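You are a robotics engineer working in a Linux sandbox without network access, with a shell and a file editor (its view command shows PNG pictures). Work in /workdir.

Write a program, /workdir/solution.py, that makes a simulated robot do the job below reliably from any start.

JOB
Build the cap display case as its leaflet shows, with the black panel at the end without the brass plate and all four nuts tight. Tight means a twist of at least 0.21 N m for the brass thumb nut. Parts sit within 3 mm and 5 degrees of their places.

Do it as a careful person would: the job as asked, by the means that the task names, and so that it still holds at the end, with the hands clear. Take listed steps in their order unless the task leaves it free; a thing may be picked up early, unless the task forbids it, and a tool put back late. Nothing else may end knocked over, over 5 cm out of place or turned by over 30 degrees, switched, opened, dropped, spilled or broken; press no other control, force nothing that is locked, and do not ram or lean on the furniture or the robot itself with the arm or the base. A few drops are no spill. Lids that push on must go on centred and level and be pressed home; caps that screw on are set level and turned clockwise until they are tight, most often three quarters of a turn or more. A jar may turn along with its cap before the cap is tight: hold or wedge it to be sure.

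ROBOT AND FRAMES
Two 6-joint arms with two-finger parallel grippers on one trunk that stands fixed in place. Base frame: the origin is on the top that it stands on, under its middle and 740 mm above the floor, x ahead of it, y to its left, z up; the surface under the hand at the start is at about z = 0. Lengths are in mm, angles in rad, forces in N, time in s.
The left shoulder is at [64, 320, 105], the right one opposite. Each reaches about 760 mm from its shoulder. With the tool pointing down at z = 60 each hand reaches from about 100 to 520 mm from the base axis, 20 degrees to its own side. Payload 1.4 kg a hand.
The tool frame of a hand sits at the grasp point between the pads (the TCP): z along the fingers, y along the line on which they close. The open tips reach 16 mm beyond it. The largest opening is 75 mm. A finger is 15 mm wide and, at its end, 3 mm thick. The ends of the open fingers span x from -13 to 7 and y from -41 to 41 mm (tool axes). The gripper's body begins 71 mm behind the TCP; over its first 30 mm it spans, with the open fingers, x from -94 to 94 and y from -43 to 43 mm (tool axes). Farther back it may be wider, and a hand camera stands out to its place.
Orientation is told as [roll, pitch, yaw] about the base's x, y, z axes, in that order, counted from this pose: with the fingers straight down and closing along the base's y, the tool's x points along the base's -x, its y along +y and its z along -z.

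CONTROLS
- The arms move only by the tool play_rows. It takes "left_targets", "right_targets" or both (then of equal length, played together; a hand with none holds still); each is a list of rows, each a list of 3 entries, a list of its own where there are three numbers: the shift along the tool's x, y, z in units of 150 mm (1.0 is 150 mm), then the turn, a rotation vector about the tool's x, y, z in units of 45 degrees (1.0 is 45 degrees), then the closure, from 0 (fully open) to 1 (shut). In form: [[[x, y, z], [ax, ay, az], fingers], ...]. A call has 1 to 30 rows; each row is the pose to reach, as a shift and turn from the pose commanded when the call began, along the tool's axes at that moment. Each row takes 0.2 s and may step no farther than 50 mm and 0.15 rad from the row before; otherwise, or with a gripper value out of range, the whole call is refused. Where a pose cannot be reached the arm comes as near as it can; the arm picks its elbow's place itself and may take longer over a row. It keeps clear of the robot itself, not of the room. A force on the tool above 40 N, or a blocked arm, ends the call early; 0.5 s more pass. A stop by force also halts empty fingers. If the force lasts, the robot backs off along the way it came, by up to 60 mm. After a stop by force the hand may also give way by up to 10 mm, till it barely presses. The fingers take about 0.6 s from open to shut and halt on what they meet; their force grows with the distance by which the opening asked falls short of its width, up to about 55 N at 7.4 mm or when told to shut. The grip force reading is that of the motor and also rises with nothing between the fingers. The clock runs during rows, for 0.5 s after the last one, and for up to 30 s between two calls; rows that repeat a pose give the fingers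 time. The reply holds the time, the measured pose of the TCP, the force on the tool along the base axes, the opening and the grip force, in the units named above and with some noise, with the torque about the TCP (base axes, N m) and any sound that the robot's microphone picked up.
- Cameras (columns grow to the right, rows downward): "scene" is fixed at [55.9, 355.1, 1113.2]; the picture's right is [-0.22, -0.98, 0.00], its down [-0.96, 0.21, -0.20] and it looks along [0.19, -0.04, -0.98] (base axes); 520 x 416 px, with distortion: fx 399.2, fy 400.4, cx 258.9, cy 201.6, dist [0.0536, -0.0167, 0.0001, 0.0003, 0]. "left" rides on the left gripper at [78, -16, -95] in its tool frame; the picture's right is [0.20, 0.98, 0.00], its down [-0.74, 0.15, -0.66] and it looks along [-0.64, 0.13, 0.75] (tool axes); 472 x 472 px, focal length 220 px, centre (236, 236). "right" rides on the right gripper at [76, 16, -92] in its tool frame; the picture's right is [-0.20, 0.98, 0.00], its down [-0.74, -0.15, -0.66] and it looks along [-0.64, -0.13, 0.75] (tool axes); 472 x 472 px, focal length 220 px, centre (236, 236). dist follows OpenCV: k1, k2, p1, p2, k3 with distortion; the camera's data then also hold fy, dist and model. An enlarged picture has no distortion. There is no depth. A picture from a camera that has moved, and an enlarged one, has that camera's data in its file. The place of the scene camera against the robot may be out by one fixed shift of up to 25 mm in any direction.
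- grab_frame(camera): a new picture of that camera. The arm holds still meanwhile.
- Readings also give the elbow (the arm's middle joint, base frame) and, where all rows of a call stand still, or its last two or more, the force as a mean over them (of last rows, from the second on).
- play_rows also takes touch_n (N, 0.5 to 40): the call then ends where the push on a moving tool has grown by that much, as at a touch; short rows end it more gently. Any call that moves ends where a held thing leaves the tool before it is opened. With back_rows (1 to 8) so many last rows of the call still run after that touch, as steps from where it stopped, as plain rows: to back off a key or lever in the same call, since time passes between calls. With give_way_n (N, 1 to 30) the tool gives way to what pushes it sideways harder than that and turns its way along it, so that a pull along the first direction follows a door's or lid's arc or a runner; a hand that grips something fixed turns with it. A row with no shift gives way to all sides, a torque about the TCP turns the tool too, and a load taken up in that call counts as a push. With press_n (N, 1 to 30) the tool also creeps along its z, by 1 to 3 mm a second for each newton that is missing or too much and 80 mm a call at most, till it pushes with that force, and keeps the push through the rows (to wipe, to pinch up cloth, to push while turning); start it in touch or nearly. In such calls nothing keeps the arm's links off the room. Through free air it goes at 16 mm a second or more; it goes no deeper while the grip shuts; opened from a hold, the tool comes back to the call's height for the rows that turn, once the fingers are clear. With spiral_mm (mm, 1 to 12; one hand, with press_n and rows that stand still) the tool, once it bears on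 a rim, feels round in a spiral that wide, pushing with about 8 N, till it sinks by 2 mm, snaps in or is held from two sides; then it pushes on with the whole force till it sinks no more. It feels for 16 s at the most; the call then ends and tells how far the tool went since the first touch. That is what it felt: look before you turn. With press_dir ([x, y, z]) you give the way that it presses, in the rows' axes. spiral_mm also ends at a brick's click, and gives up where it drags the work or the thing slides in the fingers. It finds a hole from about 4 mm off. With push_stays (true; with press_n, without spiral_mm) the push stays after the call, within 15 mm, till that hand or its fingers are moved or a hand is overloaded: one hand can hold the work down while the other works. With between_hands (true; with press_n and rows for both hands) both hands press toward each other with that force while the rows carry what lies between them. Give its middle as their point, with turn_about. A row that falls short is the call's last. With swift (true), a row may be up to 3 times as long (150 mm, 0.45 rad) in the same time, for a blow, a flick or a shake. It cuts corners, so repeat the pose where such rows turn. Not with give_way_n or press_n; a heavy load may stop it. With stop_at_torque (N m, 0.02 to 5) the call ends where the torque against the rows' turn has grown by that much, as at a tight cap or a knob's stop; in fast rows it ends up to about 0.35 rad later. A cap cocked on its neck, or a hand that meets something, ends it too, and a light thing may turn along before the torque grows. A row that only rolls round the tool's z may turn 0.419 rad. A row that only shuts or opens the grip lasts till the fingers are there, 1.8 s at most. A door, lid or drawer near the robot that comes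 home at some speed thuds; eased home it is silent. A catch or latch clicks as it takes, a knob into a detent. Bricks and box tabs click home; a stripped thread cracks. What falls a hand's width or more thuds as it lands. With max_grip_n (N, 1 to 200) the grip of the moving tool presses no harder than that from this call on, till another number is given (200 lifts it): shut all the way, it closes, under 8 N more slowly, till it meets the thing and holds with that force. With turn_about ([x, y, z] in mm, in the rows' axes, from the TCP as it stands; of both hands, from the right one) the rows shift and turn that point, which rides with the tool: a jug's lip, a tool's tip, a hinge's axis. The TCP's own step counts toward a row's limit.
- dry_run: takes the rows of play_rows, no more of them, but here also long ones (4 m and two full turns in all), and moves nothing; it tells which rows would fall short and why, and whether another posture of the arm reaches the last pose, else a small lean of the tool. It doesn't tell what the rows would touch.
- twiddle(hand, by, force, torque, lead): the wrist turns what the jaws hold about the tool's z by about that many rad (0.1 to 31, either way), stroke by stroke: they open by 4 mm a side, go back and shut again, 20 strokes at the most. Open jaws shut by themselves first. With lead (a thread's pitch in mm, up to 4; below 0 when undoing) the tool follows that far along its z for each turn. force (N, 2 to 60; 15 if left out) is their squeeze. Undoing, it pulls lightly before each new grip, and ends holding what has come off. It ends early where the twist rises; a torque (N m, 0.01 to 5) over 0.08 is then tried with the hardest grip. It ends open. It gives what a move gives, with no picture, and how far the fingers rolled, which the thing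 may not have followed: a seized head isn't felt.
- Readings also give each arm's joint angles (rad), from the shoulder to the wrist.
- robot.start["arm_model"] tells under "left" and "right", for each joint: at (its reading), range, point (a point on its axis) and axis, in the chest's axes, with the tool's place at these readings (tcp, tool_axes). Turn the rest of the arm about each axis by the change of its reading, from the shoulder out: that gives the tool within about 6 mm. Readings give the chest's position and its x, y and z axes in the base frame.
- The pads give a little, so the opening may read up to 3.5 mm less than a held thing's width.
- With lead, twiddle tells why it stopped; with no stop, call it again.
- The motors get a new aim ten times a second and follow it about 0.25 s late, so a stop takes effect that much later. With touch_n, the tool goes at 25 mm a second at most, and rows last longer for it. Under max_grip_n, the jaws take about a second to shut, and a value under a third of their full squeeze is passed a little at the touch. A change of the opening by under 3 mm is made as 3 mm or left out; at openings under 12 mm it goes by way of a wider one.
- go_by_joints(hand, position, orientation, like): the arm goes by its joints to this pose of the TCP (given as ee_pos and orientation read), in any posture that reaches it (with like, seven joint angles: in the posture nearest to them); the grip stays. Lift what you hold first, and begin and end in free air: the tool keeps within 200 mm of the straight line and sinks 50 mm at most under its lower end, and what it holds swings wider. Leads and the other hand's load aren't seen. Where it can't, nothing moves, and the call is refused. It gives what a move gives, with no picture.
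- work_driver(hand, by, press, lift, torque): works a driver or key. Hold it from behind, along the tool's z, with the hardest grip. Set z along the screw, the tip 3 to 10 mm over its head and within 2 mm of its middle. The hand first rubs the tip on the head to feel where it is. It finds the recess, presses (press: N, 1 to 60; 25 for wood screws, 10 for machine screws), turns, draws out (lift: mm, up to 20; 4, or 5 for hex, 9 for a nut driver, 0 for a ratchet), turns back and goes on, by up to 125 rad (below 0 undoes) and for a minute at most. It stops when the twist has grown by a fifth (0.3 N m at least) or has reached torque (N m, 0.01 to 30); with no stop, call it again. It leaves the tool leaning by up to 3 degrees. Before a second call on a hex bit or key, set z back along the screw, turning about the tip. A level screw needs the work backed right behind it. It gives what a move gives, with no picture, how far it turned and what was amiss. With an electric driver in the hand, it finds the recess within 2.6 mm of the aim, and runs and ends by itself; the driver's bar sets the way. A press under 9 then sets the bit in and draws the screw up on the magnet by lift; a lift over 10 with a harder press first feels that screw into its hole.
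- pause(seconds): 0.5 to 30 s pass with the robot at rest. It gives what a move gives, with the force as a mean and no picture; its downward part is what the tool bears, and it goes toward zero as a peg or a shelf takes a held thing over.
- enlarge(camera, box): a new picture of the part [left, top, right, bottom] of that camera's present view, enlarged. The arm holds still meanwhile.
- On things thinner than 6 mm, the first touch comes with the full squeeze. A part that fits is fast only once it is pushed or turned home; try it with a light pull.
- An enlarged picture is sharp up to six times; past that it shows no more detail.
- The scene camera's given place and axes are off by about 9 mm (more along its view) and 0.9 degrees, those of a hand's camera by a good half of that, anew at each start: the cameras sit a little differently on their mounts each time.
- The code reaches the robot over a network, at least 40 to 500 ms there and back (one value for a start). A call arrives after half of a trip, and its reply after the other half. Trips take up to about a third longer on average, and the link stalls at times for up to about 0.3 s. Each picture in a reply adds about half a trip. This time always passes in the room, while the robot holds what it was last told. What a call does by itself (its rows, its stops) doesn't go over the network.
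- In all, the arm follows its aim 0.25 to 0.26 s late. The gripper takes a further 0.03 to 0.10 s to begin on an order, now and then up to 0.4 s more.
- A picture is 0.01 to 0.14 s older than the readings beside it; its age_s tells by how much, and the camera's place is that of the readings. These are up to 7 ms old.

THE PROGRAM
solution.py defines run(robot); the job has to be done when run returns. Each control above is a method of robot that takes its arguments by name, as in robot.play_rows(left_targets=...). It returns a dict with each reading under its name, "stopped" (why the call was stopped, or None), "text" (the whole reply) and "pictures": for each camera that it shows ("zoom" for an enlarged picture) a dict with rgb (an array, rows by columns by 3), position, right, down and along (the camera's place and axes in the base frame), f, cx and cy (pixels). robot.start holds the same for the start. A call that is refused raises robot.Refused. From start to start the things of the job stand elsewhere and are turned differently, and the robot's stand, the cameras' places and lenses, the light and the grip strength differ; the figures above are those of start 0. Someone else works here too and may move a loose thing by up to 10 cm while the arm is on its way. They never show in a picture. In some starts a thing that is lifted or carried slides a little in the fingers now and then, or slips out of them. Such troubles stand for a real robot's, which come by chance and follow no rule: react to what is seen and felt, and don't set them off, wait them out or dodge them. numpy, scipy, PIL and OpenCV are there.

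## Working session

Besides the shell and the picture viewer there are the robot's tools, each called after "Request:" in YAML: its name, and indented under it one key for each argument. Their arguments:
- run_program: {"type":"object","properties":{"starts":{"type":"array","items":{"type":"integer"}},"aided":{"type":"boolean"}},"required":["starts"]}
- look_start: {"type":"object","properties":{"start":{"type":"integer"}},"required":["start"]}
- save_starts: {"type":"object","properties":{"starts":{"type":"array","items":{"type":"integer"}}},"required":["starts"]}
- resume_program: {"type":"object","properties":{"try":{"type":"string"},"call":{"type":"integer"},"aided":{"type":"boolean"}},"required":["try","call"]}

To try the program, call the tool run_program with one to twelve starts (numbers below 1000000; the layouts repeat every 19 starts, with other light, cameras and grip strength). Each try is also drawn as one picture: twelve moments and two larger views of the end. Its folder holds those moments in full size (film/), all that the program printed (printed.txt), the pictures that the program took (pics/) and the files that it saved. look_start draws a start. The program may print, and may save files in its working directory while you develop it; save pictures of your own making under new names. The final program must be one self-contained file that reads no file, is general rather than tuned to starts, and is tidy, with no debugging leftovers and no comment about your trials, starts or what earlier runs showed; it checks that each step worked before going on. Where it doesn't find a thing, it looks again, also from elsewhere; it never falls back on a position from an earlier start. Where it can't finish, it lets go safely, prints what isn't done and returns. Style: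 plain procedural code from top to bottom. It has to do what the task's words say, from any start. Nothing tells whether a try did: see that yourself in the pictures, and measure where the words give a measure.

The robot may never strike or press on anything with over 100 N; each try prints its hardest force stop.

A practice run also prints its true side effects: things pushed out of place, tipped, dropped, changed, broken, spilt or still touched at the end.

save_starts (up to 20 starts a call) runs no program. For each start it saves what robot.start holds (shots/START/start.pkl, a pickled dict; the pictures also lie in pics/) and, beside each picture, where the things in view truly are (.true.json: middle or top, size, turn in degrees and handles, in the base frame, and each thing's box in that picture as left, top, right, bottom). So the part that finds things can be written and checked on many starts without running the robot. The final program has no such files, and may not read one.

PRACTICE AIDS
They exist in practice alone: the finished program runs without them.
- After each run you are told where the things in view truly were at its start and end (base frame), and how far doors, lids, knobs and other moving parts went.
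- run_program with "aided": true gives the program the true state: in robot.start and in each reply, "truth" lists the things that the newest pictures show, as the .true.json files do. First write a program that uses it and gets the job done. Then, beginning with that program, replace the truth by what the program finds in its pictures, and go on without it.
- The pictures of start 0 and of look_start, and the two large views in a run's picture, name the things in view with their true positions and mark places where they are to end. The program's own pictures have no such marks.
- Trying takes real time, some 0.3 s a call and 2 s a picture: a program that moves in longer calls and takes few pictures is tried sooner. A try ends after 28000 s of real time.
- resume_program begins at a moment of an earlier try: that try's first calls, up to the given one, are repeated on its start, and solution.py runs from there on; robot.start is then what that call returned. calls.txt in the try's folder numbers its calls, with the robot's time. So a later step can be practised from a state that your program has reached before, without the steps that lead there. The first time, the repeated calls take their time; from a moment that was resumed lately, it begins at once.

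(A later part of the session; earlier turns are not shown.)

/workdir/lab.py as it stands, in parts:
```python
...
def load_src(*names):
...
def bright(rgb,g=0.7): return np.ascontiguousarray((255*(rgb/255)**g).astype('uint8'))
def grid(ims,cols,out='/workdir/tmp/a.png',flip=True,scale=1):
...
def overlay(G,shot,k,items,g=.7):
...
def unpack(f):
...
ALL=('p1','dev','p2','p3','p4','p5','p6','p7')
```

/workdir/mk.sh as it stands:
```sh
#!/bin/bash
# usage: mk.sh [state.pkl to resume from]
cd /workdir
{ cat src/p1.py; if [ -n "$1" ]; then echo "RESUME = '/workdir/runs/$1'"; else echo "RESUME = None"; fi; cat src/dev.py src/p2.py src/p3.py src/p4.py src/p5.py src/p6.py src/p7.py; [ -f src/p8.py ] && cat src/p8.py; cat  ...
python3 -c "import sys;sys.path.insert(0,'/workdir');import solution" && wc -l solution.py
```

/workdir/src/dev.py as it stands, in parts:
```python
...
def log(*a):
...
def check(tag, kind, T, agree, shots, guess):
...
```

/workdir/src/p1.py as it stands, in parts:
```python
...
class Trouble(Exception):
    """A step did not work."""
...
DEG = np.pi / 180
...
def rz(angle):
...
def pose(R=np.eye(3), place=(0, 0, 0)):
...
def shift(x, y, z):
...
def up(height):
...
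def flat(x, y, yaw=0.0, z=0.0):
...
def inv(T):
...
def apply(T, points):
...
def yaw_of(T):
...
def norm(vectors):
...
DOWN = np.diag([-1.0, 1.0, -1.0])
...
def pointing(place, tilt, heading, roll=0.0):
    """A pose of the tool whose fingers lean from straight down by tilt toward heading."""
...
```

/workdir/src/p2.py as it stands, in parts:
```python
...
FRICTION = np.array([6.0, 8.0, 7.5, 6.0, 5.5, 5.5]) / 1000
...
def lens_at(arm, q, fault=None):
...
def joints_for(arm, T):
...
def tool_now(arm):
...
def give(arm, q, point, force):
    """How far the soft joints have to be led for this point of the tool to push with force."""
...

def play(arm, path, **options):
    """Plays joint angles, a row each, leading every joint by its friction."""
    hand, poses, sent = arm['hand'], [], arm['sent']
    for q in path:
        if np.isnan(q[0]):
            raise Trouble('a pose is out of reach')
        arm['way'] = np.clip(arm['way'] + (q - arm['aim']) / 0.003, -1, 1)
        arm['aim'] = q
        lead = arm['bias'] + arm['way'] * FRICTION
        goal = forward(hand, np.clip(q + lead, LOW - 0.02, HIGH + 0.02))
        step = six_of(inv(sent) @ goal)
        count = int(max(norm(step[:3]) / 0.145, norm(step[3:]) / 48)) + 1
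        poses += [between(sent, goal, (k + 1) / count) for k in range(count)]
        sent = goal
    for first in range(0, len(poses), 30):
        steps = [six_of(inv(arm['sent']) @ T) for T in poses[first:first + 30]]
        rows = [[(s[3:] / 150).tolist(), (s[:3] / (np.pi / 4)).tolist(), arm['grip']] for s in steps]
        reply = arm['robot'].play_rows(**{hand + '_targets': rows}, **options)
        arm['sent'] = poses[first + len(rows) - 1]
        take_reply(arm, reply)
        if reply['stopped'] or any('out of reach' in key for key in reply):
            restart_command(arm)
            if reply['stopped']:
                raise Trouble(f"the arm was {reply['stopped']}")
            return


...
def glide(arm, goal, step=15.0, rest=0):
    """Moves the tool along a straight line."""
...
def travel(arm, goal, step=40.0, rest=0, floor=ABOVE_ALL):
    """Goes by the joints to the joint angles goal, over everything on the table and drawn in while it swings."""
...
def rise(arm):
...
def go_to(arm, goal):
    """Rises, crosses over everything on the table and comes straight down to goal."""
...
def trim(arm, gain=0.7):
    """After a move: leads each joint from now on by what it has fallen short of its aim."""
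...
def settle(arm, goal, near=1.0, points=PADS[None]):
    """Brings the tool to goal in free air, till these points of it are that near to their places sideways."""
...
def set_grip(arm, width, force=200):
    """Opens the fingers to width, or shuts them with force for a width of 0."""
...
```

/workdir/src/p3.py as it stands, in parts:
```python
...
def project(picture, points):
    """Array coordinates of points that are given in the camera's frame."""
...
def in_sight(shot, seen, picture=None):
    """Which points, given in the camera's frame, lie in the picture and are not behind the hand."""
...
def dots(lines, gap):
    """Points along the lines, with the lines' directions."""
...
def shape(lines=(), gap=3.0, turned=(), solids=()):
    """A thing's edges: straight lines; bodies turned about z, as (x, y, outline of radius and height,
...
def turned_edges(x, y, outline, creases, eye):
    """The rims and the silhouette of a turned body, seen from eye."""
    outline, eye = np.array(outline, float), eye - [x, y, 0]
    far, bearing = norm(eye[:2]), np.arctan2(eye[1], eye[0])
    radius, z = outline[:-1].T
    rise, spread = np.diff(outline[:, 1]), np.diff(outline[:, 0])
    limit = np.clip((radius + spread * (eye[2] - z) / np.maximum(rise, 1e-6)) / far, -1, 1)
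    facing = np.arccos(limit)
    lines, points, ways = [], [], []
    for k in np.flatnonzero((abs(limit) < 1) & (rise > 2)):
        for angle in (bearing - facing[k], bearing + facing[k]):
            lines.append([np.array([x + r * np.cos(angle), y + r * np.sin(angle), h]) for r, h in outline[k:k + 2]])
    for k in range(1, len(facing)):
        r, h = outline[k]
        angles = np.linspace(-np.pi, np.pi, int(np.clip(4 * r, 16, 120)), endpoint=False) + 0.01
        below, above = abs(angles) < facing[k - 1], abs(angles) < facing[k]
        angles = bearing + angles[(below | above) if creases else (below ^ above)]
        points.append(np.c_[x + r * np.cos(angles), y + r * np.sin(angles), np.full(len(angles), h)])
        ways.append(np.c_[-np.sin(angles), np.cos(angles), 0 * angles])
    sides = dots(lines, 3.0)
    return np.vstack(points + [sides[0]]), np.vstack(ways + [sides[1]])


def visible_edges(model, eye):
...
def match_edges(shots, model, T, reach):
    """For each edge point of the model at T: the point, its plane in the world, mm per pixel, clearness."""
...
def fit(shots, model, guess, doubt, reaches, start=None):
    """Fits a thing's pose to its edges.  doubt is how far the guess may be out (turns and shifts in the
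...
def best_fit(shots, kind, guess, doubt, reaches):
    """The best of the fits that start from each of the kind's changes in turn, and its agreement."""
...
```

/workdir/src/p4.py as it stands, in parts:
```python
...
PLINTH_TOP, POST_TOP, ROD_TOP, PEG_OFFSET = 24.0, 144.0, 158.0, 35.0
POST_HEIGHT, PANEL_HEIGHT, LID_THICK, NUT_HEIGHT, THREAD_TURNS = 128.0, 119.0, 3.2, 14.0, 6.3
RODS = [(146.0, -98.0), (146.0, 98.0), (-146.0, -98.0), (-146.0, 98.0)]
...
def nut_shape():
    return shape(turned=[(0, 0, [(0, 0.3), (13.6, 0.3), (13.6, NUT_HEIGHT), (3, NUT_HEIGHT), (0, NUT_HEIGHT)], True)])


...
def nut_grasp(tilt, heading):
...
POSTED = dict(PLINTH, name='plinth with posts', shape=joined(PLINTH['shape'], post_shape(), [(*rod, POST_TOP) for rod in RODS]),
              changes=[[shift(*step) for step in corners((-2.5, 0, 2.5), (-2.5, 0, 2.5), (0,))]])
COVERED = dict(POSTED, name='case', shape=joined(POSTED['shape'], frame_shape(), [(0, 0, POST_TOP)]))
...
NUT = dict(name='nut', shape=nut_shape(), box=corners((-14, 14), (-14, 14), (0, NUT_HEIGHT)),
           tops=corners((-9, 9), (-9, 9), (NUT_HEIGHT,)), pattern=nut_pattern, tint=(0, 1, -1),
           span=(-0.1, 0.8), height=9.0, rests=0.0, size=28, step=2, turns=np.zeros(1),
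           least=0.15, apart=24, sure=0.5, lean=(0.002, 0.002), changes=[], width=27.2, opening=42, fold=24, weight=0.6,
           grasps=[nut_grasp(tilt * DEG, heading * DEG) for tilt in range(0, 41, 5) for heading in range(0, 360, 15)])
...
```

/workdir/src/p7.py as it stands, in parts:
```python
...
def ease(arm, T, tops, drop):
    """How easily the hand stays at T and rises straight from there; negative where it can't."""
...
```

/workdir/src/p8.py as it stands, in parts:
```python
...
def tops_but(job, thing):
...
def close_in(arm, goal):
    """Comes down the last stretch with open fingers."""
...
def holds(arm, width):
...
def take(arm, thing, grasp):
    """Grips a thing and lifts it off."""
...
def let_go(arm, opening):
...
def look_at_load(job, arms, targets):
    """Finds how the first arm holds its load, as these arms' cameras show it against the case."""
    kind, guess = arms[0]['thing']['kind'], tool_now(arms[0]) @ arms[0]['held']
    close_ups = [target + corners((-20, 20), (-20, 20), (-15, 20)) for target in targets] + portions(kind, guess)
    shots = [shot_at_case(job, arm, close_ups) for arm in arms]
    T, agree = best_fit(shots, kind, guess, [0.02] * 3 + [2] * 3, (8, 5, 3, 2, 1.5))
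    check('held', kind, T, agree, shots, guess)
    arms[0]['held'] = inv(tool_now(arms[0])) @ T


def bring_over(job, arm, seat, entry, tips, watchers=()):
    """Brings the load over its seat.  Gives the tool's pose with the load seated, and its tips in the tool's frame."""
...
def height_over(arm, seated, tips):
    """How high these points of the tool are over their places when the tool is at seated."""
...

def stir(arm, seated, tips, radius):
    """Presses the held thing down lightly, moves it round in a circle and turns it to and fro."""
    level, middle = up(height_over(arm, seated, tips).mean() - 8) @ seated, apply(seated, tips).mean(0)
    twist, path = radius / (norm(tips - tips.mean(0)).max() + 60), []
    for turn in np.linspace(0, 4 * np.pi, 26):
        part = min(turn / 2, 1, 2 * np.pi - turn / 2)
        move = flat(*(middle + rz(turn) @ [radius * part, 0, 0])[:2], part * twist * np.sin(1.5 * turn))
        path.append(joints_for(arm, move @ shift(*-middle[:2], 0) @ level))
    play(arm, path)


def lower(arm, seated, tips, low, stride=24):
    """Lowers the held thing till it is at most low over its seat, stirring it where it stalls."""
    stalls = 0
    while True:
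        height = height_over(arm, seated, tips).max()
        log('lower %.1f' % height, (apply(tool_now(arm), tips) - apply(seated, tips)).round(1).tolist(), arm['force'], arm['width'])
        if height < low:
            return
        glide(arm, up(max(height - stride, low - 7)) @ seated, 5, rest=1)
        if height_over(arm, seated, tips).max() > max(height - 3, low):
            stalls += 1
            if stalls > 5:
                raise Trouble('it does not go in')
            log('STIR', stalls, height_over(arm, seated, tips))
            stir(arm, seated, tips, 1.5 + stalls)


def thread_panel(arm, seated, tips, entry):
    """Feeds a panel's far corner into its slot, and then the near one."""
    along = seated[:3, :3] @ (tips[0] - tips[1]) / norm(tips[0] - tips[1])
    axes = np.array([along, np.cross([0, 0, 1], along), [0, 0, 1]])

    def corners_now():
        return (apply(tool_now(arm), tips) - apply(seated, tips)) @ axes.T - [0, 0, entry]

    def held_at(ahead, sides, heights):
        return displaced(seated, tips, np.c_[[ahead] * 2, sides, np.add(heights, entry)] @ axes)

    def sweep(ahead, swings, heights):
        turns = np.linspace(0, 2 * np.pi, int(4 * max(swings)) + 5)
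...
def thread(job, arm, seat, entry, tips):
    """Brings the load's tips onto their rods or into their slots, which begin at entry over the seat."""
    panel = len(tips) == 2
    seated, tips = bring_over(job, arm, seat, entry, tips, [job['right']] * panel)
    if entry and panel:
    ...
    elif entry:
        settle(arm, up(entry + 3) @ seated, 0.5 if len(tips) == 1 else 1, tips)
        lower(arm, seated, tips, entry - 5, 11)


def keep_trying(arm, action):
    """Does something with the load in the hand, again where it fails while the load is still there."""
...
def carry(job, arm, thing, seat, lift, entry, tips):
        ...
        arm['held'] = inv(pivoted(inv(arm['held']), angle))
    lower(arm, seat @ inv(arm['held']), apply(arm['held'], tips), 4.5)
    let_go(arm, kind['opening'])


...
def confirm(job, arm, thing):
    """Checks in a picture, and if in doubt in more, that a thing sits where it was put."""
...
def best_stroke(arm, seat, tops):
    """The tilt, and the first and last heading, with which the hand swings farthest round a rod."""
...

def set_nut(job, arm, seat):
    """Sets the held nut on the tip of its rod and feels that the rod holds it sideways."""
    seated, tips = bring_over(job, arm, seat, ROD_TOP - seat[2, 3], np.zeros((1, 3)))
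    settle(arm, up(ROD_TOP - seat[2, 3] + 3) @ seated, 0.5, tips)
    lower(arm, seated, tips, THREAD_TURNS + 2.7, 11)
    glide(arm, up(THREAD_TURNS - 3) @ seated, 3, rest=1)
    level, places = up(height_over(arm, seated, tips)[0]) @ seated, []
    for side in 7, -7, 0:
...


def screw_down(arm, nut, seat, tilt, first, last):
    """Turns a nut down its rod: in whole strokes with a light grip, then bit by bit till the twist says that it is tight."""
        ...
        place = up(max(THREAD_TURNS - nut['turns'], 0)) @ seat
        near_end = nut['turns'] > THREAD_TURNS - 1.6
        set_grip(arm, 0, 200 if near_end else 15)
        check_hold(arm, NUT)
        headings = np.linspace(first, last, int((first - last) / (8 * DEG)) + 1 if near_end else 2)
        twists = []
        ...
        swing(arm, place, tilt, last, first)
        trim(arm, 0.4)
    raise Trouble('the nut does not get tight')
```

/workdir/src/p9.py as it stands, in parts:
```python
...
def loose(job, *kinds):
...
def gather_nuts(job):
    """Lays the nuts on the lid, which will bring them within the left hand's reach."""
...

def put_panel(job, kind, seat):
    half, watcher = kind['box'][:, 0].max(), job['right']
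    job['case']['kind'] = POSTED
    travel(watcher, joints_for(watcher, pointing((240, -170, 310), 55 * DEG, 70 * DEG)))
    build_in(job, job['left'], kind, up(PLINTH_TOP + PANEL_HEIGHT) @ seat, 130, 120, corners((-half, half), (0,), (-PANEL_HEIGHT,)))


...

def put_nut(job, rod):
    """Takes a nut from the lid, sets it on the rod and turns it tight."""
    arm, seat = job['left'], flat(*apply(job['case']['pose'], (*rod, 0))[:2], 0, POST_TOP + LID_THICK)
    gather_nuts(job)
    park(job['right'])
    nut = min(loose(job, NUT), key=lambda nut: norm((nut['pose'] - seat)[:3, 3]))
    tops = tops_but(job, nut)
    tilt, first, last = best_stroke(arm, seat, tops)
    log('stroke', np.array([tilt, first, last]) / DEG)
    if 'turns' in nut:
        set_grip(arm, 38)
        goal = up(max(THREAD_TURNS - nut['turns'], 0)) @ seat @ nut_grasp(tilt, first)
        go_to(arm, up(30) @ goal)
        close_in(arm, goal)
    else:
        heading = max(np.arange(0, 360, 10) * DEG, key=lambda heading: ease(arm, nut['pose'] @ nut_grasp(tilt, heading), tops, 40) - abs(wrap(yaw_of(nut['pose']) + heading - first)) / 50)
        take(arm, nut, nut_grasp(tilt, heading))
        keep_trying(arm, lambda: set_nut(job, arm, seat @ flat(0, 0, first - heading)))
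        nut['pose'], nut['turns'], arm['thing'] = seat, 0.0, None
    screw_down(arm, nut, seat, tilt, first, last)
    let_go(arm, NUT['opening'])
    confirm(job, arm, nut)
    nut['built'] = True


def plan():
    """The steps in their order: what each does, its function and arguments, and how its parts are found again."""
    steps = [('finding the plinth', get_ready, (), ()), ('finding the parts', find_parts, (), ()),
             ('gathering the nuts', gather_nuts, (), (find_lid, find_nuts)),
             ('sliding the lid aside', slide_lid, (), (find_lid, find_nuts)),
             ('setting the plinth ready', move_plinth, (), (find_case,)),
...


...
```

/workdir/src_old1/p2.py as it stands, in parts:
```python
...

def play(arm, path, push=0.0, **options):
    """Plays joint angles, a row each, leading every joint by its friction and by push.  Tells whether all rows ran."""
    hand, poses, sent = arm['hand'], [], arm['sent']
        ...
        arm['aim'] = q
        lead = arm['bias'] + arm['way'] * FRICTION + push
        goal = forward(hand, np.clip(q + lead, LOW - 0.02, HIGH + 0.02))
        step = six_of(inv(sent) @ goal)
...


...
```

View /workdir/runs/026_start0/film.png

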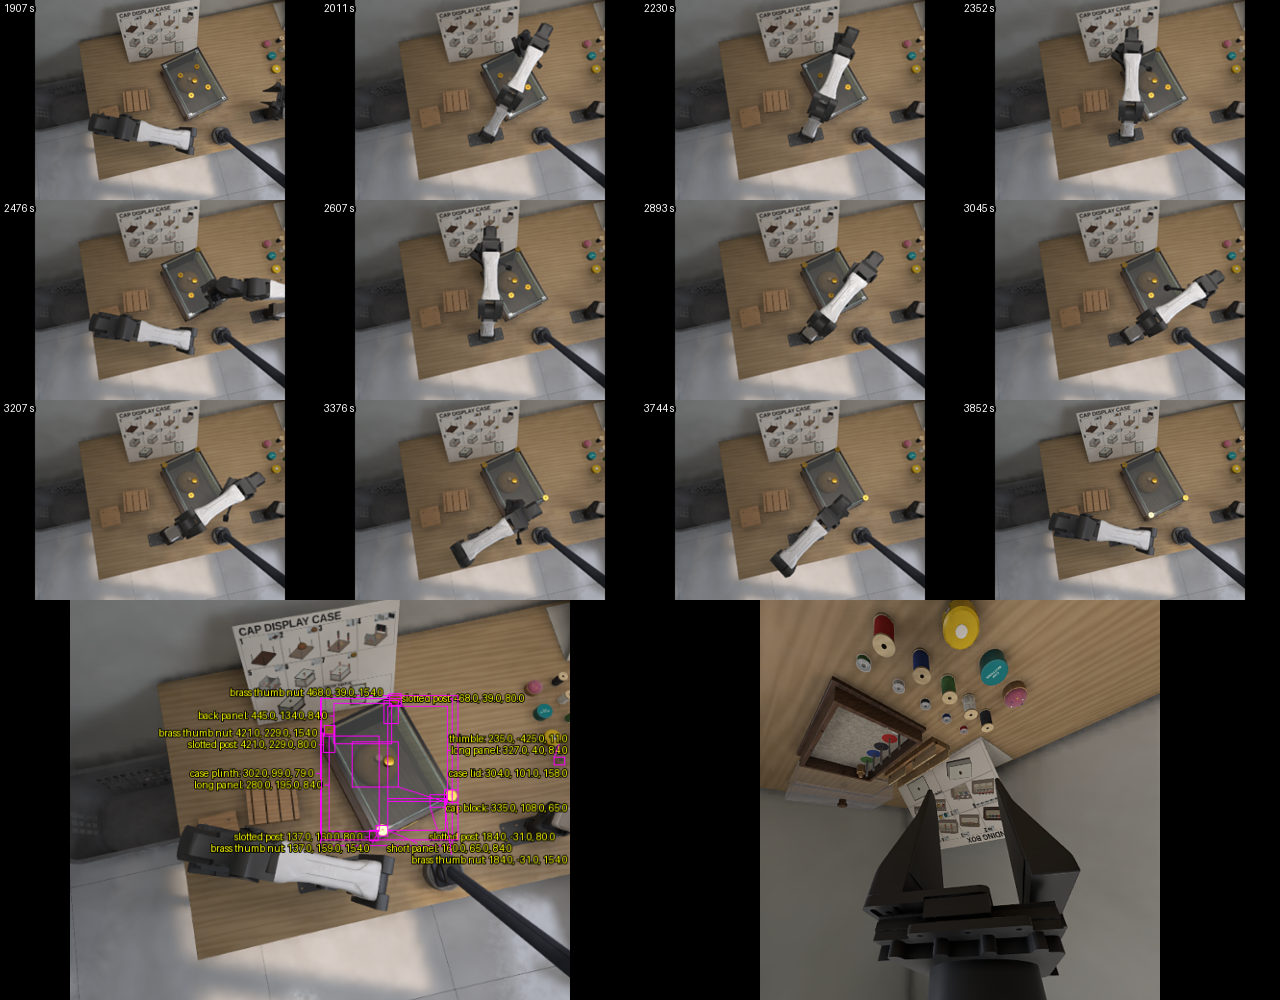

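```bash
cd /workdir; for r in 016_start0 016_start4 016_start11 012_start0 012_start2 012_start4 012_start17; do echo $r $(ls -l --time-style=+%T runs/$r/k0* | awk '{print $6}' | sed -n '1p;$p') $(tail -1 runs/$r/printed.txt); done; nproc; awk 'NR>1181{print $2}' runs/026_start0/calls.txt | sed -n '1p;$p'; head -3 runs/026_start0/calls.txt; awk '{print $4}' runs/026_start0/calls.txt | sort | uniq -c
```

```text
016_start0 17:31:10 17:36:54 calls 424 real 358
016_start4 17:31:10 17:35:58 calls 363 real 302
016_start11 17:31:10 17:37:39 calls 507 real 441
012_start0 17:11:15 17:16:43 calls 845 real 434
012_start2 17:11:13 17:15:30 calls 716 real 365
012_start4 17:11:11 17:16:02 calls 601 real 344
012_start17 17:11:15 17:14:55 calls 628 real 333
2
1914.1
3851.8
1 2.2 s play_rows
2 3.1 s go_by_joints
3 7.9 s play_rows
    386 enlarge
      2 go_by_joints
    208 grab_frame
   1645 play_rows
```

```bash
cd /workdir; cat > tmp/t2.py <<'E'
import sys; sys.path.insert(0,'/workdir')
from lab import *
G=load_src(*ALL); globals().update(G)
ims=[]
for n in (1201,1375,1398,1429,1521,1545,1725,1750,1949,1968,1988,2066):
    c=unpack(f'runs/026_start0/k{n:04d}_case_left_case.pkl'); h=unpack(f'runs/026_start0/k{n:04d}_held_nut.pkl')
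    s=h['shots'][0]
    im=overlay(G,s,1,[(COVERED['shape'],c['guess']),(NUT['shape'],h['T'])])
    ims.append(im)
grid(ims,4,scale=0.75)
E
python3 tmp/t2.py
```

```text
(no output)
```

View /workdir/tmp/a.png

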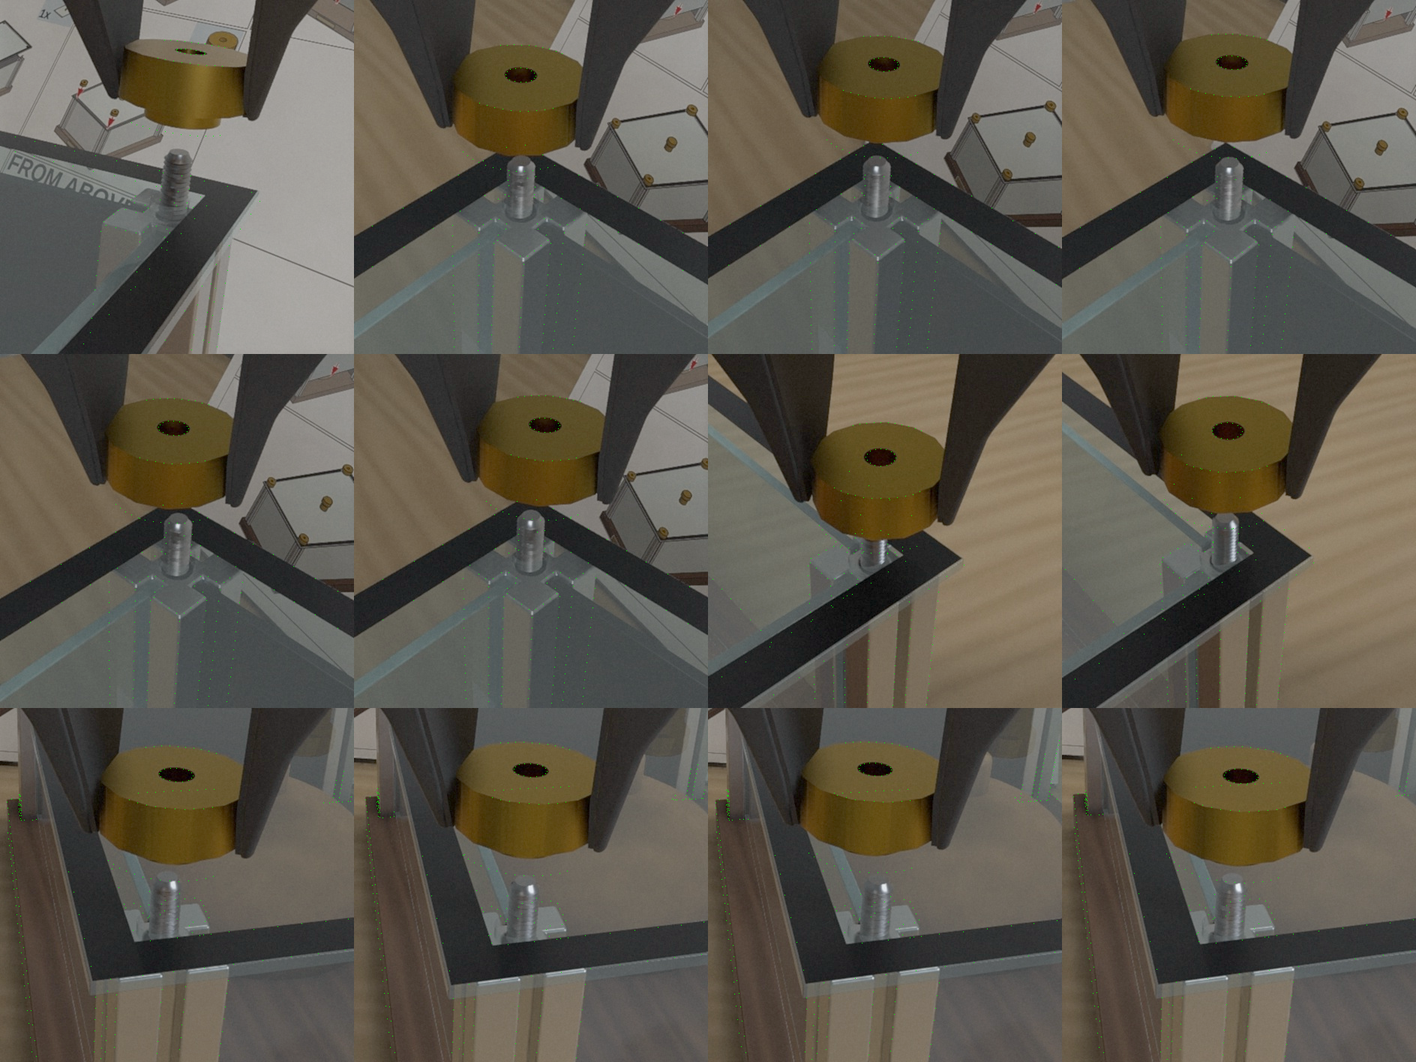

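```bash
cd /workdir; cat > tmp/t2.py <<'E'
import sys; sys.path.insert(0,'/workdir')
from lab import *
G=load_src(*ALL); globals().update(G)
ims=[]
def ov(s,k,items,z=2):
    p=s['pictures'][k];im=cv2.resize(bright(p['rgb']),None,fx=z,fy=z,interpolation=cv2.INTER_CUBIC)
    for model,T in items:
        C=inv(s['eye'])@T;P,_=visible_edges(model,inv(C)[:3,3]);c=apply(C,P)
        for u,v in np.round((project(p,c[in_sight(s,c,p)])+.5)*z-.5).astype(int): cv2.circle(im,(int(u),int(v)),1,(0,255,0),-1)
    return im
if __name__=='__main__':
  for n in (1201,1398):
    c=unpack(f'runs/026_start0/k{n:04d}_case_left_case.pkl'); h=unpack(f'runs/026_start0/k{n:04d}_held_nut.pkl')
    s=h['shots'][0]
    ims.append(ov(s,1,[(COVERED['shape'],c['guess']),(NUT['shape'],h['T'])])[300:,150:800])
  grid(ims,2)
E
python3 tmp/t2.py
```

```text
(no output)
```

View /workdir/tmp/a.png

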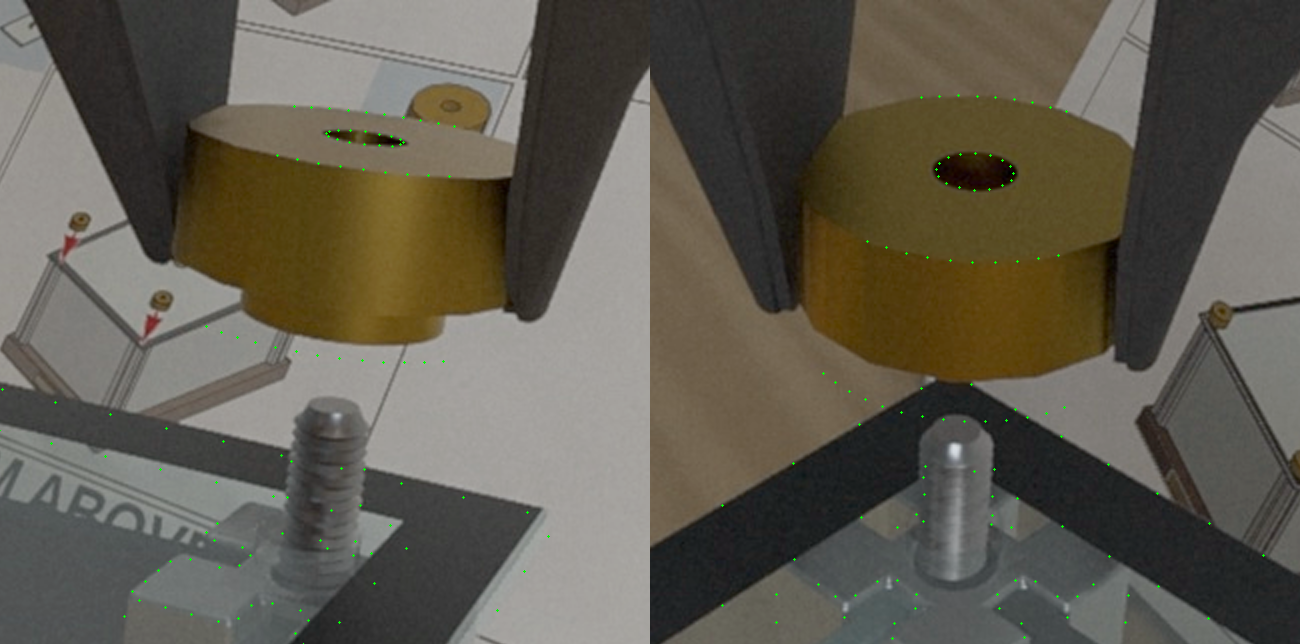

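```bash
cd /workdir; cat > tmp/t3.py <<'E'
import sys; sys.path.insert(0,'/workdir')
from lab import *
G=load_src(*ALL); globals().update(G)
D=[unpack(f) for f in sorted(glob.glob('runs/026_start0/k*locate_nut.pkl')+glob.glob('runs/026_start0/k*hover_nut.pkl')+glob.glob('runs/026_start0/k*held_nut.pkl')[::2])]
def score(r,zb,rh,top=14):
    S=shape(turned=[(0,0,[(0,zb),(r,zb),(r,top),(rh,top),(0,top)],True)])
    out=[]
    for d in D:
        T,a,_=fit(d['shots'],S,d['T'],[.01,.01,.01,2,2,1],(3,2,1.5))
        rows=match_edges(d['shots'],S,T,1.5); miss=(apply(T,rows[:,:3])*rows[:,3:6]).sum(1)-rows[:,6]
        out.append((a,np.mean(np.minimum(abs(miss),.6)[rows[:,8]>.5]),(T-d['T'])[2,3]))
    return np.mean(out,0)
for r in (13.2,13.4,13.6,13.8): print('r',r,score(r,4,3.3).round(3).tolist())
for zb in (3,3.5,4,4.5): print('zb',zb,score(13.4,zb,3.3).round(3).tolist())
for rh in (3,3.15,3.3,3.45): print('rh',rh,score(13.4,4,rh).round(3).tolist())
E
python3 tmp/t3.py
```

```text
r 13.2 [0.822, 0.226, 0.778]
r 13.4 [0.871, 0.206, 0.515]
r 13.6 [0.891, 0.194, 0.172]
r 13.8 [0.891, 0.192, -0.205]
zb 3 [0.782, 0.275, -0.044]
zb 3.5 [0.863, 0.227, 0.154]
zb 4 [0.871, 0.206, 0.515]
zb 4.5 [0.828, 0.228, 0.786]
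rh 3 [0.89, 0.197, 0.548]
rh 3.15 [0.888, 0.196, 0.545]
rh 3.3 [0.871, 0.206, 0.515]
rh 3.45 [0.854, 0.223, 0.475]
```

```bash
cd /workdir; python3 - <<'E'
p=open('src/p3.py').read()
p=p.replace("sides = dots(lines, 3.0)","sides = dots(lines, min(radius.max() / 3, 3.0))")
open('src/p3.py','w').write(p)
p=open('src/p4.py').read()
p=p.replace("[(0, 0.3), (13.6, 0.3), (13.6, NUT_HEIGHT), (3, NUT_HEIGHT), (0, NUT_HEIGHT)]","[(0, 3.9), (13.7, 3.9), (13.7, NUT_HEIGHT), (3.1, NUT_HEIGHT), (0, NUT_HEIGHT)]")
open('src/p4.py','w').write(p)
E
cat > tmp/t4.py <<'E'
import sys; sys.path.insert(0,'/workdir'); sys.path.insert(0,'/workdir/tmp')
from lab import *
G=load_src(*ALL); globals().update(G)
from t2 import ov
N=(1201,1375,1398,1429,1521,1545,1750,1949,1968,1988,2066)
R=[0,1,1,1,1,1,2,3,3,3,3]
D=[(unpack(f'runs/026_start0/k{n:04d}_case_left_case.pkl'),unpack(f'runs/026_start0/k{n:04d}_held_nut.pkl')) for n in N]
def score(r,ch,rt,show=False):
    S=shape(turned=[(0,0,[(r,-9),(r,-ch),(rt,0),(0,0)],False)])
    out=[];ims=[]
    for (c,h),k in zip(D,R):
        g=c['guess']@shift(*RODS[k],158)
        T,a,_=fit(h['shots'],S,g,[.001,.001,.001,.7,.7,.7],(2,1.5,1))
        out.append((a,*(inv(g)@T)[:3,3]))
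        if show:
            s=h['shots'][0];u,v=(project(s['pictures'][1],apply(inv(s['eye']),T[:3,3]))*2).astype(int)
            ims.append(ov(s,1,[(S,T)])[max(v-170,0):v+90,max(u-110,0):u+110])
    if show: print(np.array(out).round(2)); grid(ims,6)
    return np.mean(out,0).round(2)
for r in (2.7,2.85,3,3.15): print('r',r,score(r,1.5,1.7))
for ch in (1,1.5,2): print('ch',ch,score(2.95,ch,1.7))
for rt in (1.4,1.7,2,2.3): print('rt',rt,score(2.95,1.5,rt))
score(2.95,1.5,1.8,True)
E
python3 tmp/t4.py
```

```text
r 2.7 [ 0.6  -0.04  0.02 -0.  ]
r 2.85 [ 0.66 -0.09  0.15 -0.04]
r 3 [ 0.67 -0.1   0.21 -0.06]
r 3.15 [ 0.66 -0.06  0.24 -0.11]
ch 1 [ 0.66 -0.15  0.22 -0.16]
ch 1.5 [ 0.67 -0.09  0.21 -0.05]
ch 2 [ 0.66 -0.12  0.11 -0.05]
rt 1.4 [ 0.67 -0.12  0.22 -0.09]
rt 1.7 [ 0.67 -0.09  0.21 -0.05]
rt 2 [ 0.67 -0.14  0.15 -0.07]
rt 2.3 [ 0.68 -0.21  0.12 -0.22]
[[ 0.68 -0.09 -0.04 -0.32]
 [ 0.78 -0.4   0.11 -0.17]
 [ 0.79 -0.39  0.08 -0.2 ]
 [ 0.82 -0.4   0.1  -0.16]
 [ 0.76 -0.36  0.1  -0.16]
 [ 0.83 -0.43  0.11 -0.16]
 [ 0.73  0.13  0.05  0.13]
 [ 0.48  0.52  0.43  0.61]
 [ 0.39 -0.22  0.18 -0.49]
 [ 0.52 -0.27  0.59 -0.74]
 [ 0.57  0.64  0.47  0.8 ]]
```

View /workdir/tmp/a.png

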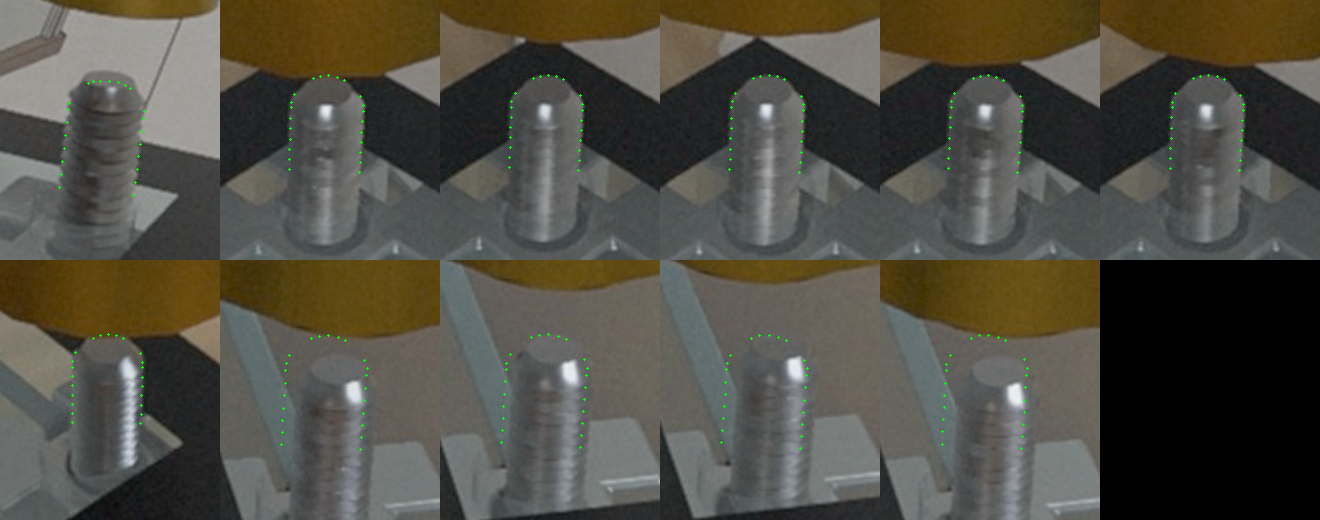

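```bash
cd /workdir; cat > tmp/t5.py <<'E'
import sys; sys.path.insert(0,'/workdir'); sys.path.insert(0,'/workdir/tmp')
from lab import *
G=load_src(*ALL); globals().update(G)
for n,res in ((1201,'ok after stir'),(1375,'x'),(1398,'x'),(1429,'x'),(1521,'x'),(1545,'ok'),(1725,'x'),(1750,'ok -2,0'),(1949,'x'),(1968,'x'),(1988,'x'),(2066,'ok')):
    h=unpack(f'runs/026_start0/k{n:04d}_held_nut.pkl')
    T,a=best_fit(h['shots'],NUT,h['guess'],[.02]*3+[2]*3,(8,5,3,2,1.5))
    print(n,res,'old-guess',(h['T']-h['guess'])[:3,3].round(1),'new-guess',(T-h['guess'])[:3,3].round(1),'new-old',(T-h['T'])[:3,3].round(1),round(a,2))
E
python3 tmp/t5.py
```

```text
1201 ok after stir old-guess [ 1.1  0.6 -0.9] new-guess [ 0.  -0.1 -0.7] new-old [-1.1 -0.7  0.2] 0.79
1375 x old-guess [-0.8 -0.6 -0.4] new-guess [-0.6 -0.3 -0.6] new-old [ 0.3  0.3 -0.2] 0.9
1398 x old-guess [-0.1  0.6 -0.2] new-guess [ 0.1  0.9 -0.4] new-old [ 0.2  0.3 -0.2] 0.92
1429 x old-guess [-0.8 -0.4  0.1] new-guess [-0.1  0.5 -0.4] new-old [ 0.6  0.9 -0.5] 0.93
1521 x old-guess [-1.9  1.3  0.4] new-guess [-2.1  1.   0.6] new-old [-0.2 -0.3  0.2] 0.93
1545 ok old-guess [ 0.  -0.5 -0.5] new-guess [-0.1 -0.7 -0.4] new-old [-0.2 -0.2  0.1] 0.91
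1725 x old-guess [-1.4  0.5 -2.2] new-guess [-1.3  0.7 -2.2] new-old [ 0.1  0.1 -0. ] 0.93
1750 ok -2,0 old-guess [-2.4  0.8  0.7] new-guess [-0.8 -0.3 -0.5] new-old [ 1.6 -1.1 -1.2] 0.92
1949 x old-guess [-1.4 -0.2 -0.4] new-guess [-0.6 -0.3 -0.7] new-old [ 0.7 -0.1 -0.3] 0.9
1968 x old-guess [-1.2  0.4  0.4] new-guess [ 0.2  0.4 -0.2] new-old [ 1.4 -0.1 -0.6] 0.91
1988 x old-guess [-0.5  0.3 -0.6] new-guess [ 0.4  0.3 -0.9] new-old [ 0.9  0.  -0.4] 0.92
2066 ok old-guess [-1.1 -0.2 -1.7] new-guess [-0.9 -0.2 -1.8] new-old [ 0.2  0.1 -0.1] 0.93
```

```bash
cd /workdir; python3 - <<'E'
p=open('src/p8.py').read()
old=p[p.index("def stir"):p.index("def thread_panel")]
new='''def stir(arm, seated, tips, radius):
    """Presses the held thing down lightly, moves it round in a circle and turns it to and fro."""
    level, middle = up(height_over(arm, seated, tips).mean() - 1.5) @ seated, apply(seated, tips).mean(0)
    twist, path = radius / (norm(tips - tips.mean(0)).max() + 60), []
    for turn in np.linspace(0, 4 * np.pi, 26):
        part = min(turn / 2, 1, 2 * np.pi - turn / 2)
        move = flat(*(middle + rz(turn) @ [radius * part, 0, 0])[:2], part * twist * np.sin(1.5 * turn))
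        path.append(joints_for(arm, move @ shift(*-middle[:2], 0) @ level))
    play(arm, path, give(arm, arm['q'], tips.mean(0), [0, 0, -3.5]))


def lower(arm, seated, tips, low, patience=5):
    """Lowers the held thing till it is at most low over its seat, stirring it where it stalls.  Tells whether it got there."""
    stalls = 0
    while True:
        height = height_over(arm, seated, tips).max()
        log('lower %.1f' % height, (apply(tool_now(arm), tips) - apply(seated, tips)).round(1).tolist()[:2], arm['force'], arm['width'])
        if height < low:
            return True
        glide(arm, up(max(height - 24, low - 6)) @ seated, 3 if height < low + 10 else 5, rest=1)
        if height_over(arm, seated, tips).max() > max(height - 1.5, low):
            stalls += 1
            if stalls > patience:
                return False
            log('STIR', stalls, height_over(arm, seated, tips))
            stir(arm, seated, tips, 2 + stalls)


def feed(arm, seated, tips, entry, depth):
    """Lowers the load by depth onto the rod or peg that ends at entry; where it stalls, tries a little beside."""
    ahead = rz(yaw_of(seated @ pose(DOWN)))
    for aside in (-0.3, 0, 0), (-1.8, 0, 0), (1.2, 0, 0), (-0.6, 1.2, 0), (-0.6, -1.2, 0):
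        beside = shift(*ahead @ aside) @ seated
        settle(arm, up(entry + 3) @ beside, 0.5 if len(tips) == 1 else 1, tips)
        if lower(arm, beside, tips, entry - depth, 1):
            return
        log('PECK', aside)
    raise Trouble('it does not go on')


'''
p=p.replace(old,new)
p=p.replace("""        settle(arm, up(entry + 3) @ seated, 0.5 if len(tips) == 1 else 1, tips)
        lower(arm, seated, tips, entry - 5, 11)
""","""        feed(arm, seated, tips, entry, 4.5)
""")
p=p.replace("""    lower(arm, seat @ inv(arm['held']), apply(arm['held'], tips), 4.5)
    let_go""","""    if not lower(arm, seat @ inv(arm['held']), apply(arm['held'], tips), 4.5):
        log('NOT DOWN')
    let_go""")
old=p[p.index("def set_nut"):p.index("    glide(arm, up(THREAD_TURNS - 3)")]
new='''def set_nut(job, arm, seat):
    """Sets the held nut on the tip of its rod and feels that the rod holds it sideways."""
    seated, tips = bring_over(job, arm, seat, ROD_TOP - seat[2, 3], np.zeros((1, 3)), [job['right']])
    feed(arm, seated, tips, ROD_TOP - seat[2, 3], 2.2)
'''
p=p.replace(old,new)
p=p.replace("    glide(arm, up(THREAD_TURNS - 3) @ seated, 3, rest=1)\n","")
p=p.replace('''def screw_down(arm, nut, seat, tilt, first, last):''','''def screw_down(arm, nut, seat, tilt, heading, first, last):''')
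p=p.replace("np.linspace(first, last, int((first - last) / (8 * DEG)) + 1 if near_end else 2)","np.linspace(heading, last, int((heading - last) / (7 * DEG)) + 2 if near_end else 2)")
p=p.replace("""        trim(arm, 0.4)
""","""        trim(arm, 0.4)
        heading = first
""")
p=p.replace("THREAD_TURNS - 1.6","THREAD_TURNS - 0.9")
p=p.replace("""    check('held', kind, T, agree, shots, guess)
""","""    check('held', kind, T, agree, shots, guess)
    if len(shots) > 1: log('own', (best_fit(shots[:1], kind, guess, [0.02] * 3 + [2] * 3, (8, 5, 3, 2, 1.5))[0] - T)[:3, 3])
""")
open('src/p8.py','w').write(p)

p=open('src/p2.py').read()
p=p.replace('''def play(arm, path, **options):
    """Plays joint angles, a row each, leading every joint by its friction."""''','''def play(arm, path, push=0.0, **options):
    """Plays joint angles, a row each, leading every joint by its friction and by push."""''')
p=p.replace("arm['way'] * FRICTION\n        goal","arm['way'] * FRICTION + push\n        goal")
open('src/p2.py','w').write(p)

p=open('src/p9.py').read()
p=p.replace('''def put_panel(job, kind, seat):
    half, watcher = kind['box'][:, 0].max(), job['right']
    job['case']['kind'] = POSTED
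    travel(watcher, joints_for(watcher, pointing((240, -170, 310), 55 * DEG, 70 * DEG)))
''','''def watch(arm):
    """Turns the right hand's camera on the case, for a second view of what the left hand holds."""
    rise(arm)
    travel(arm, joints_for(arm, pointing((240, -170, 310), 55 * DEG, 70 * DEG)))


def put_panel(job, kind, seat):
    half = kind['box'][:, 0].max()
    job['case']['kind'] = POSTED
    watch(job['right'])
''')
old=p[p.index("def put_nut"):p.index("def plan")]
new='''def put_nut(job, rod):
    """Takes a nut from the lid, sets it on the rod and turns it tight."""
    arm, seat = job['left'], flat(*apply(job['case']['pose'], (*rod, 0))[:2], 0, POST_TOP + LID_THICK)
    gather_nuts(job)
    watch(job['right'])
    nut = min(loose(job, NUT), key=lambda nut: norm((nut['pose'] - seat)[:3, 3]))
    tops = tops_but(job, nut)
    tilt, first, last = best_stroke(arm, seat, tops)
    watched_from = np.arctan2(*(seat - lens_at(job['right'], job['right']['q']))[1::-1, 3])
    heading = max(np.linspace(first, last, 9)[:-2], key=lambda heading: min(abs(np.sin(heading - watched_from)), 0.8))
    log('stroke', np.array([tilt, heading, first, last]) / DEG)
    if 'turns' in nut:
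        goal = up(max(THREAD_TURNS - nut['turns'], 0)) @ seat @ nut_grasp(tilt, heading)
        set_grip(arm, NUT['opening'])
        go_to(arm, up(30) @ goal)
        close_in(arm, goal)
    else:
        turn = max(np.linspace(-1.5, 1.5, 21), key=lambda turn: ease(
            arm, flat(*nut['pose'][:2, 3], turn, seat[2, 3]) @ nut_grasp(tilt, heading), tops, 40) - abs(turn) / 50)
        nut['pose'] = flat(*nut['pose'][:2, 3], turn, seat[2, 3])
        take(arm, nut, nut_grasp(tilt, heading))
        keep_trying(arm, lambda: set_nut(job, arm, seat))
        nut['pose'], nut['turns'], arm['thing'] = seat, 0.0, None
    screw_down(arm, nut, seat, tilt, heading, first, last)
    let_go(arm, NUT['opening'])
    confirm(job, arm, nut)
    nut['built'] = True


'''
p=p.replace(old,new)
open('src/p9.py','w').write(p)
E
./mk.sh; sed -n '/^def lower/,/^def feed/p' src/p8.py | head -5
```

```text
1763 solution.py
def lower(arm, seated, tips, low, patience=5):
    """Lowers the held thing till it is at most low over its seat, stirring it where it stalls.  Tells whether it got there."""
    stalls = 0
    while True:
        height = height_over(arm, seated, tips).max()
```

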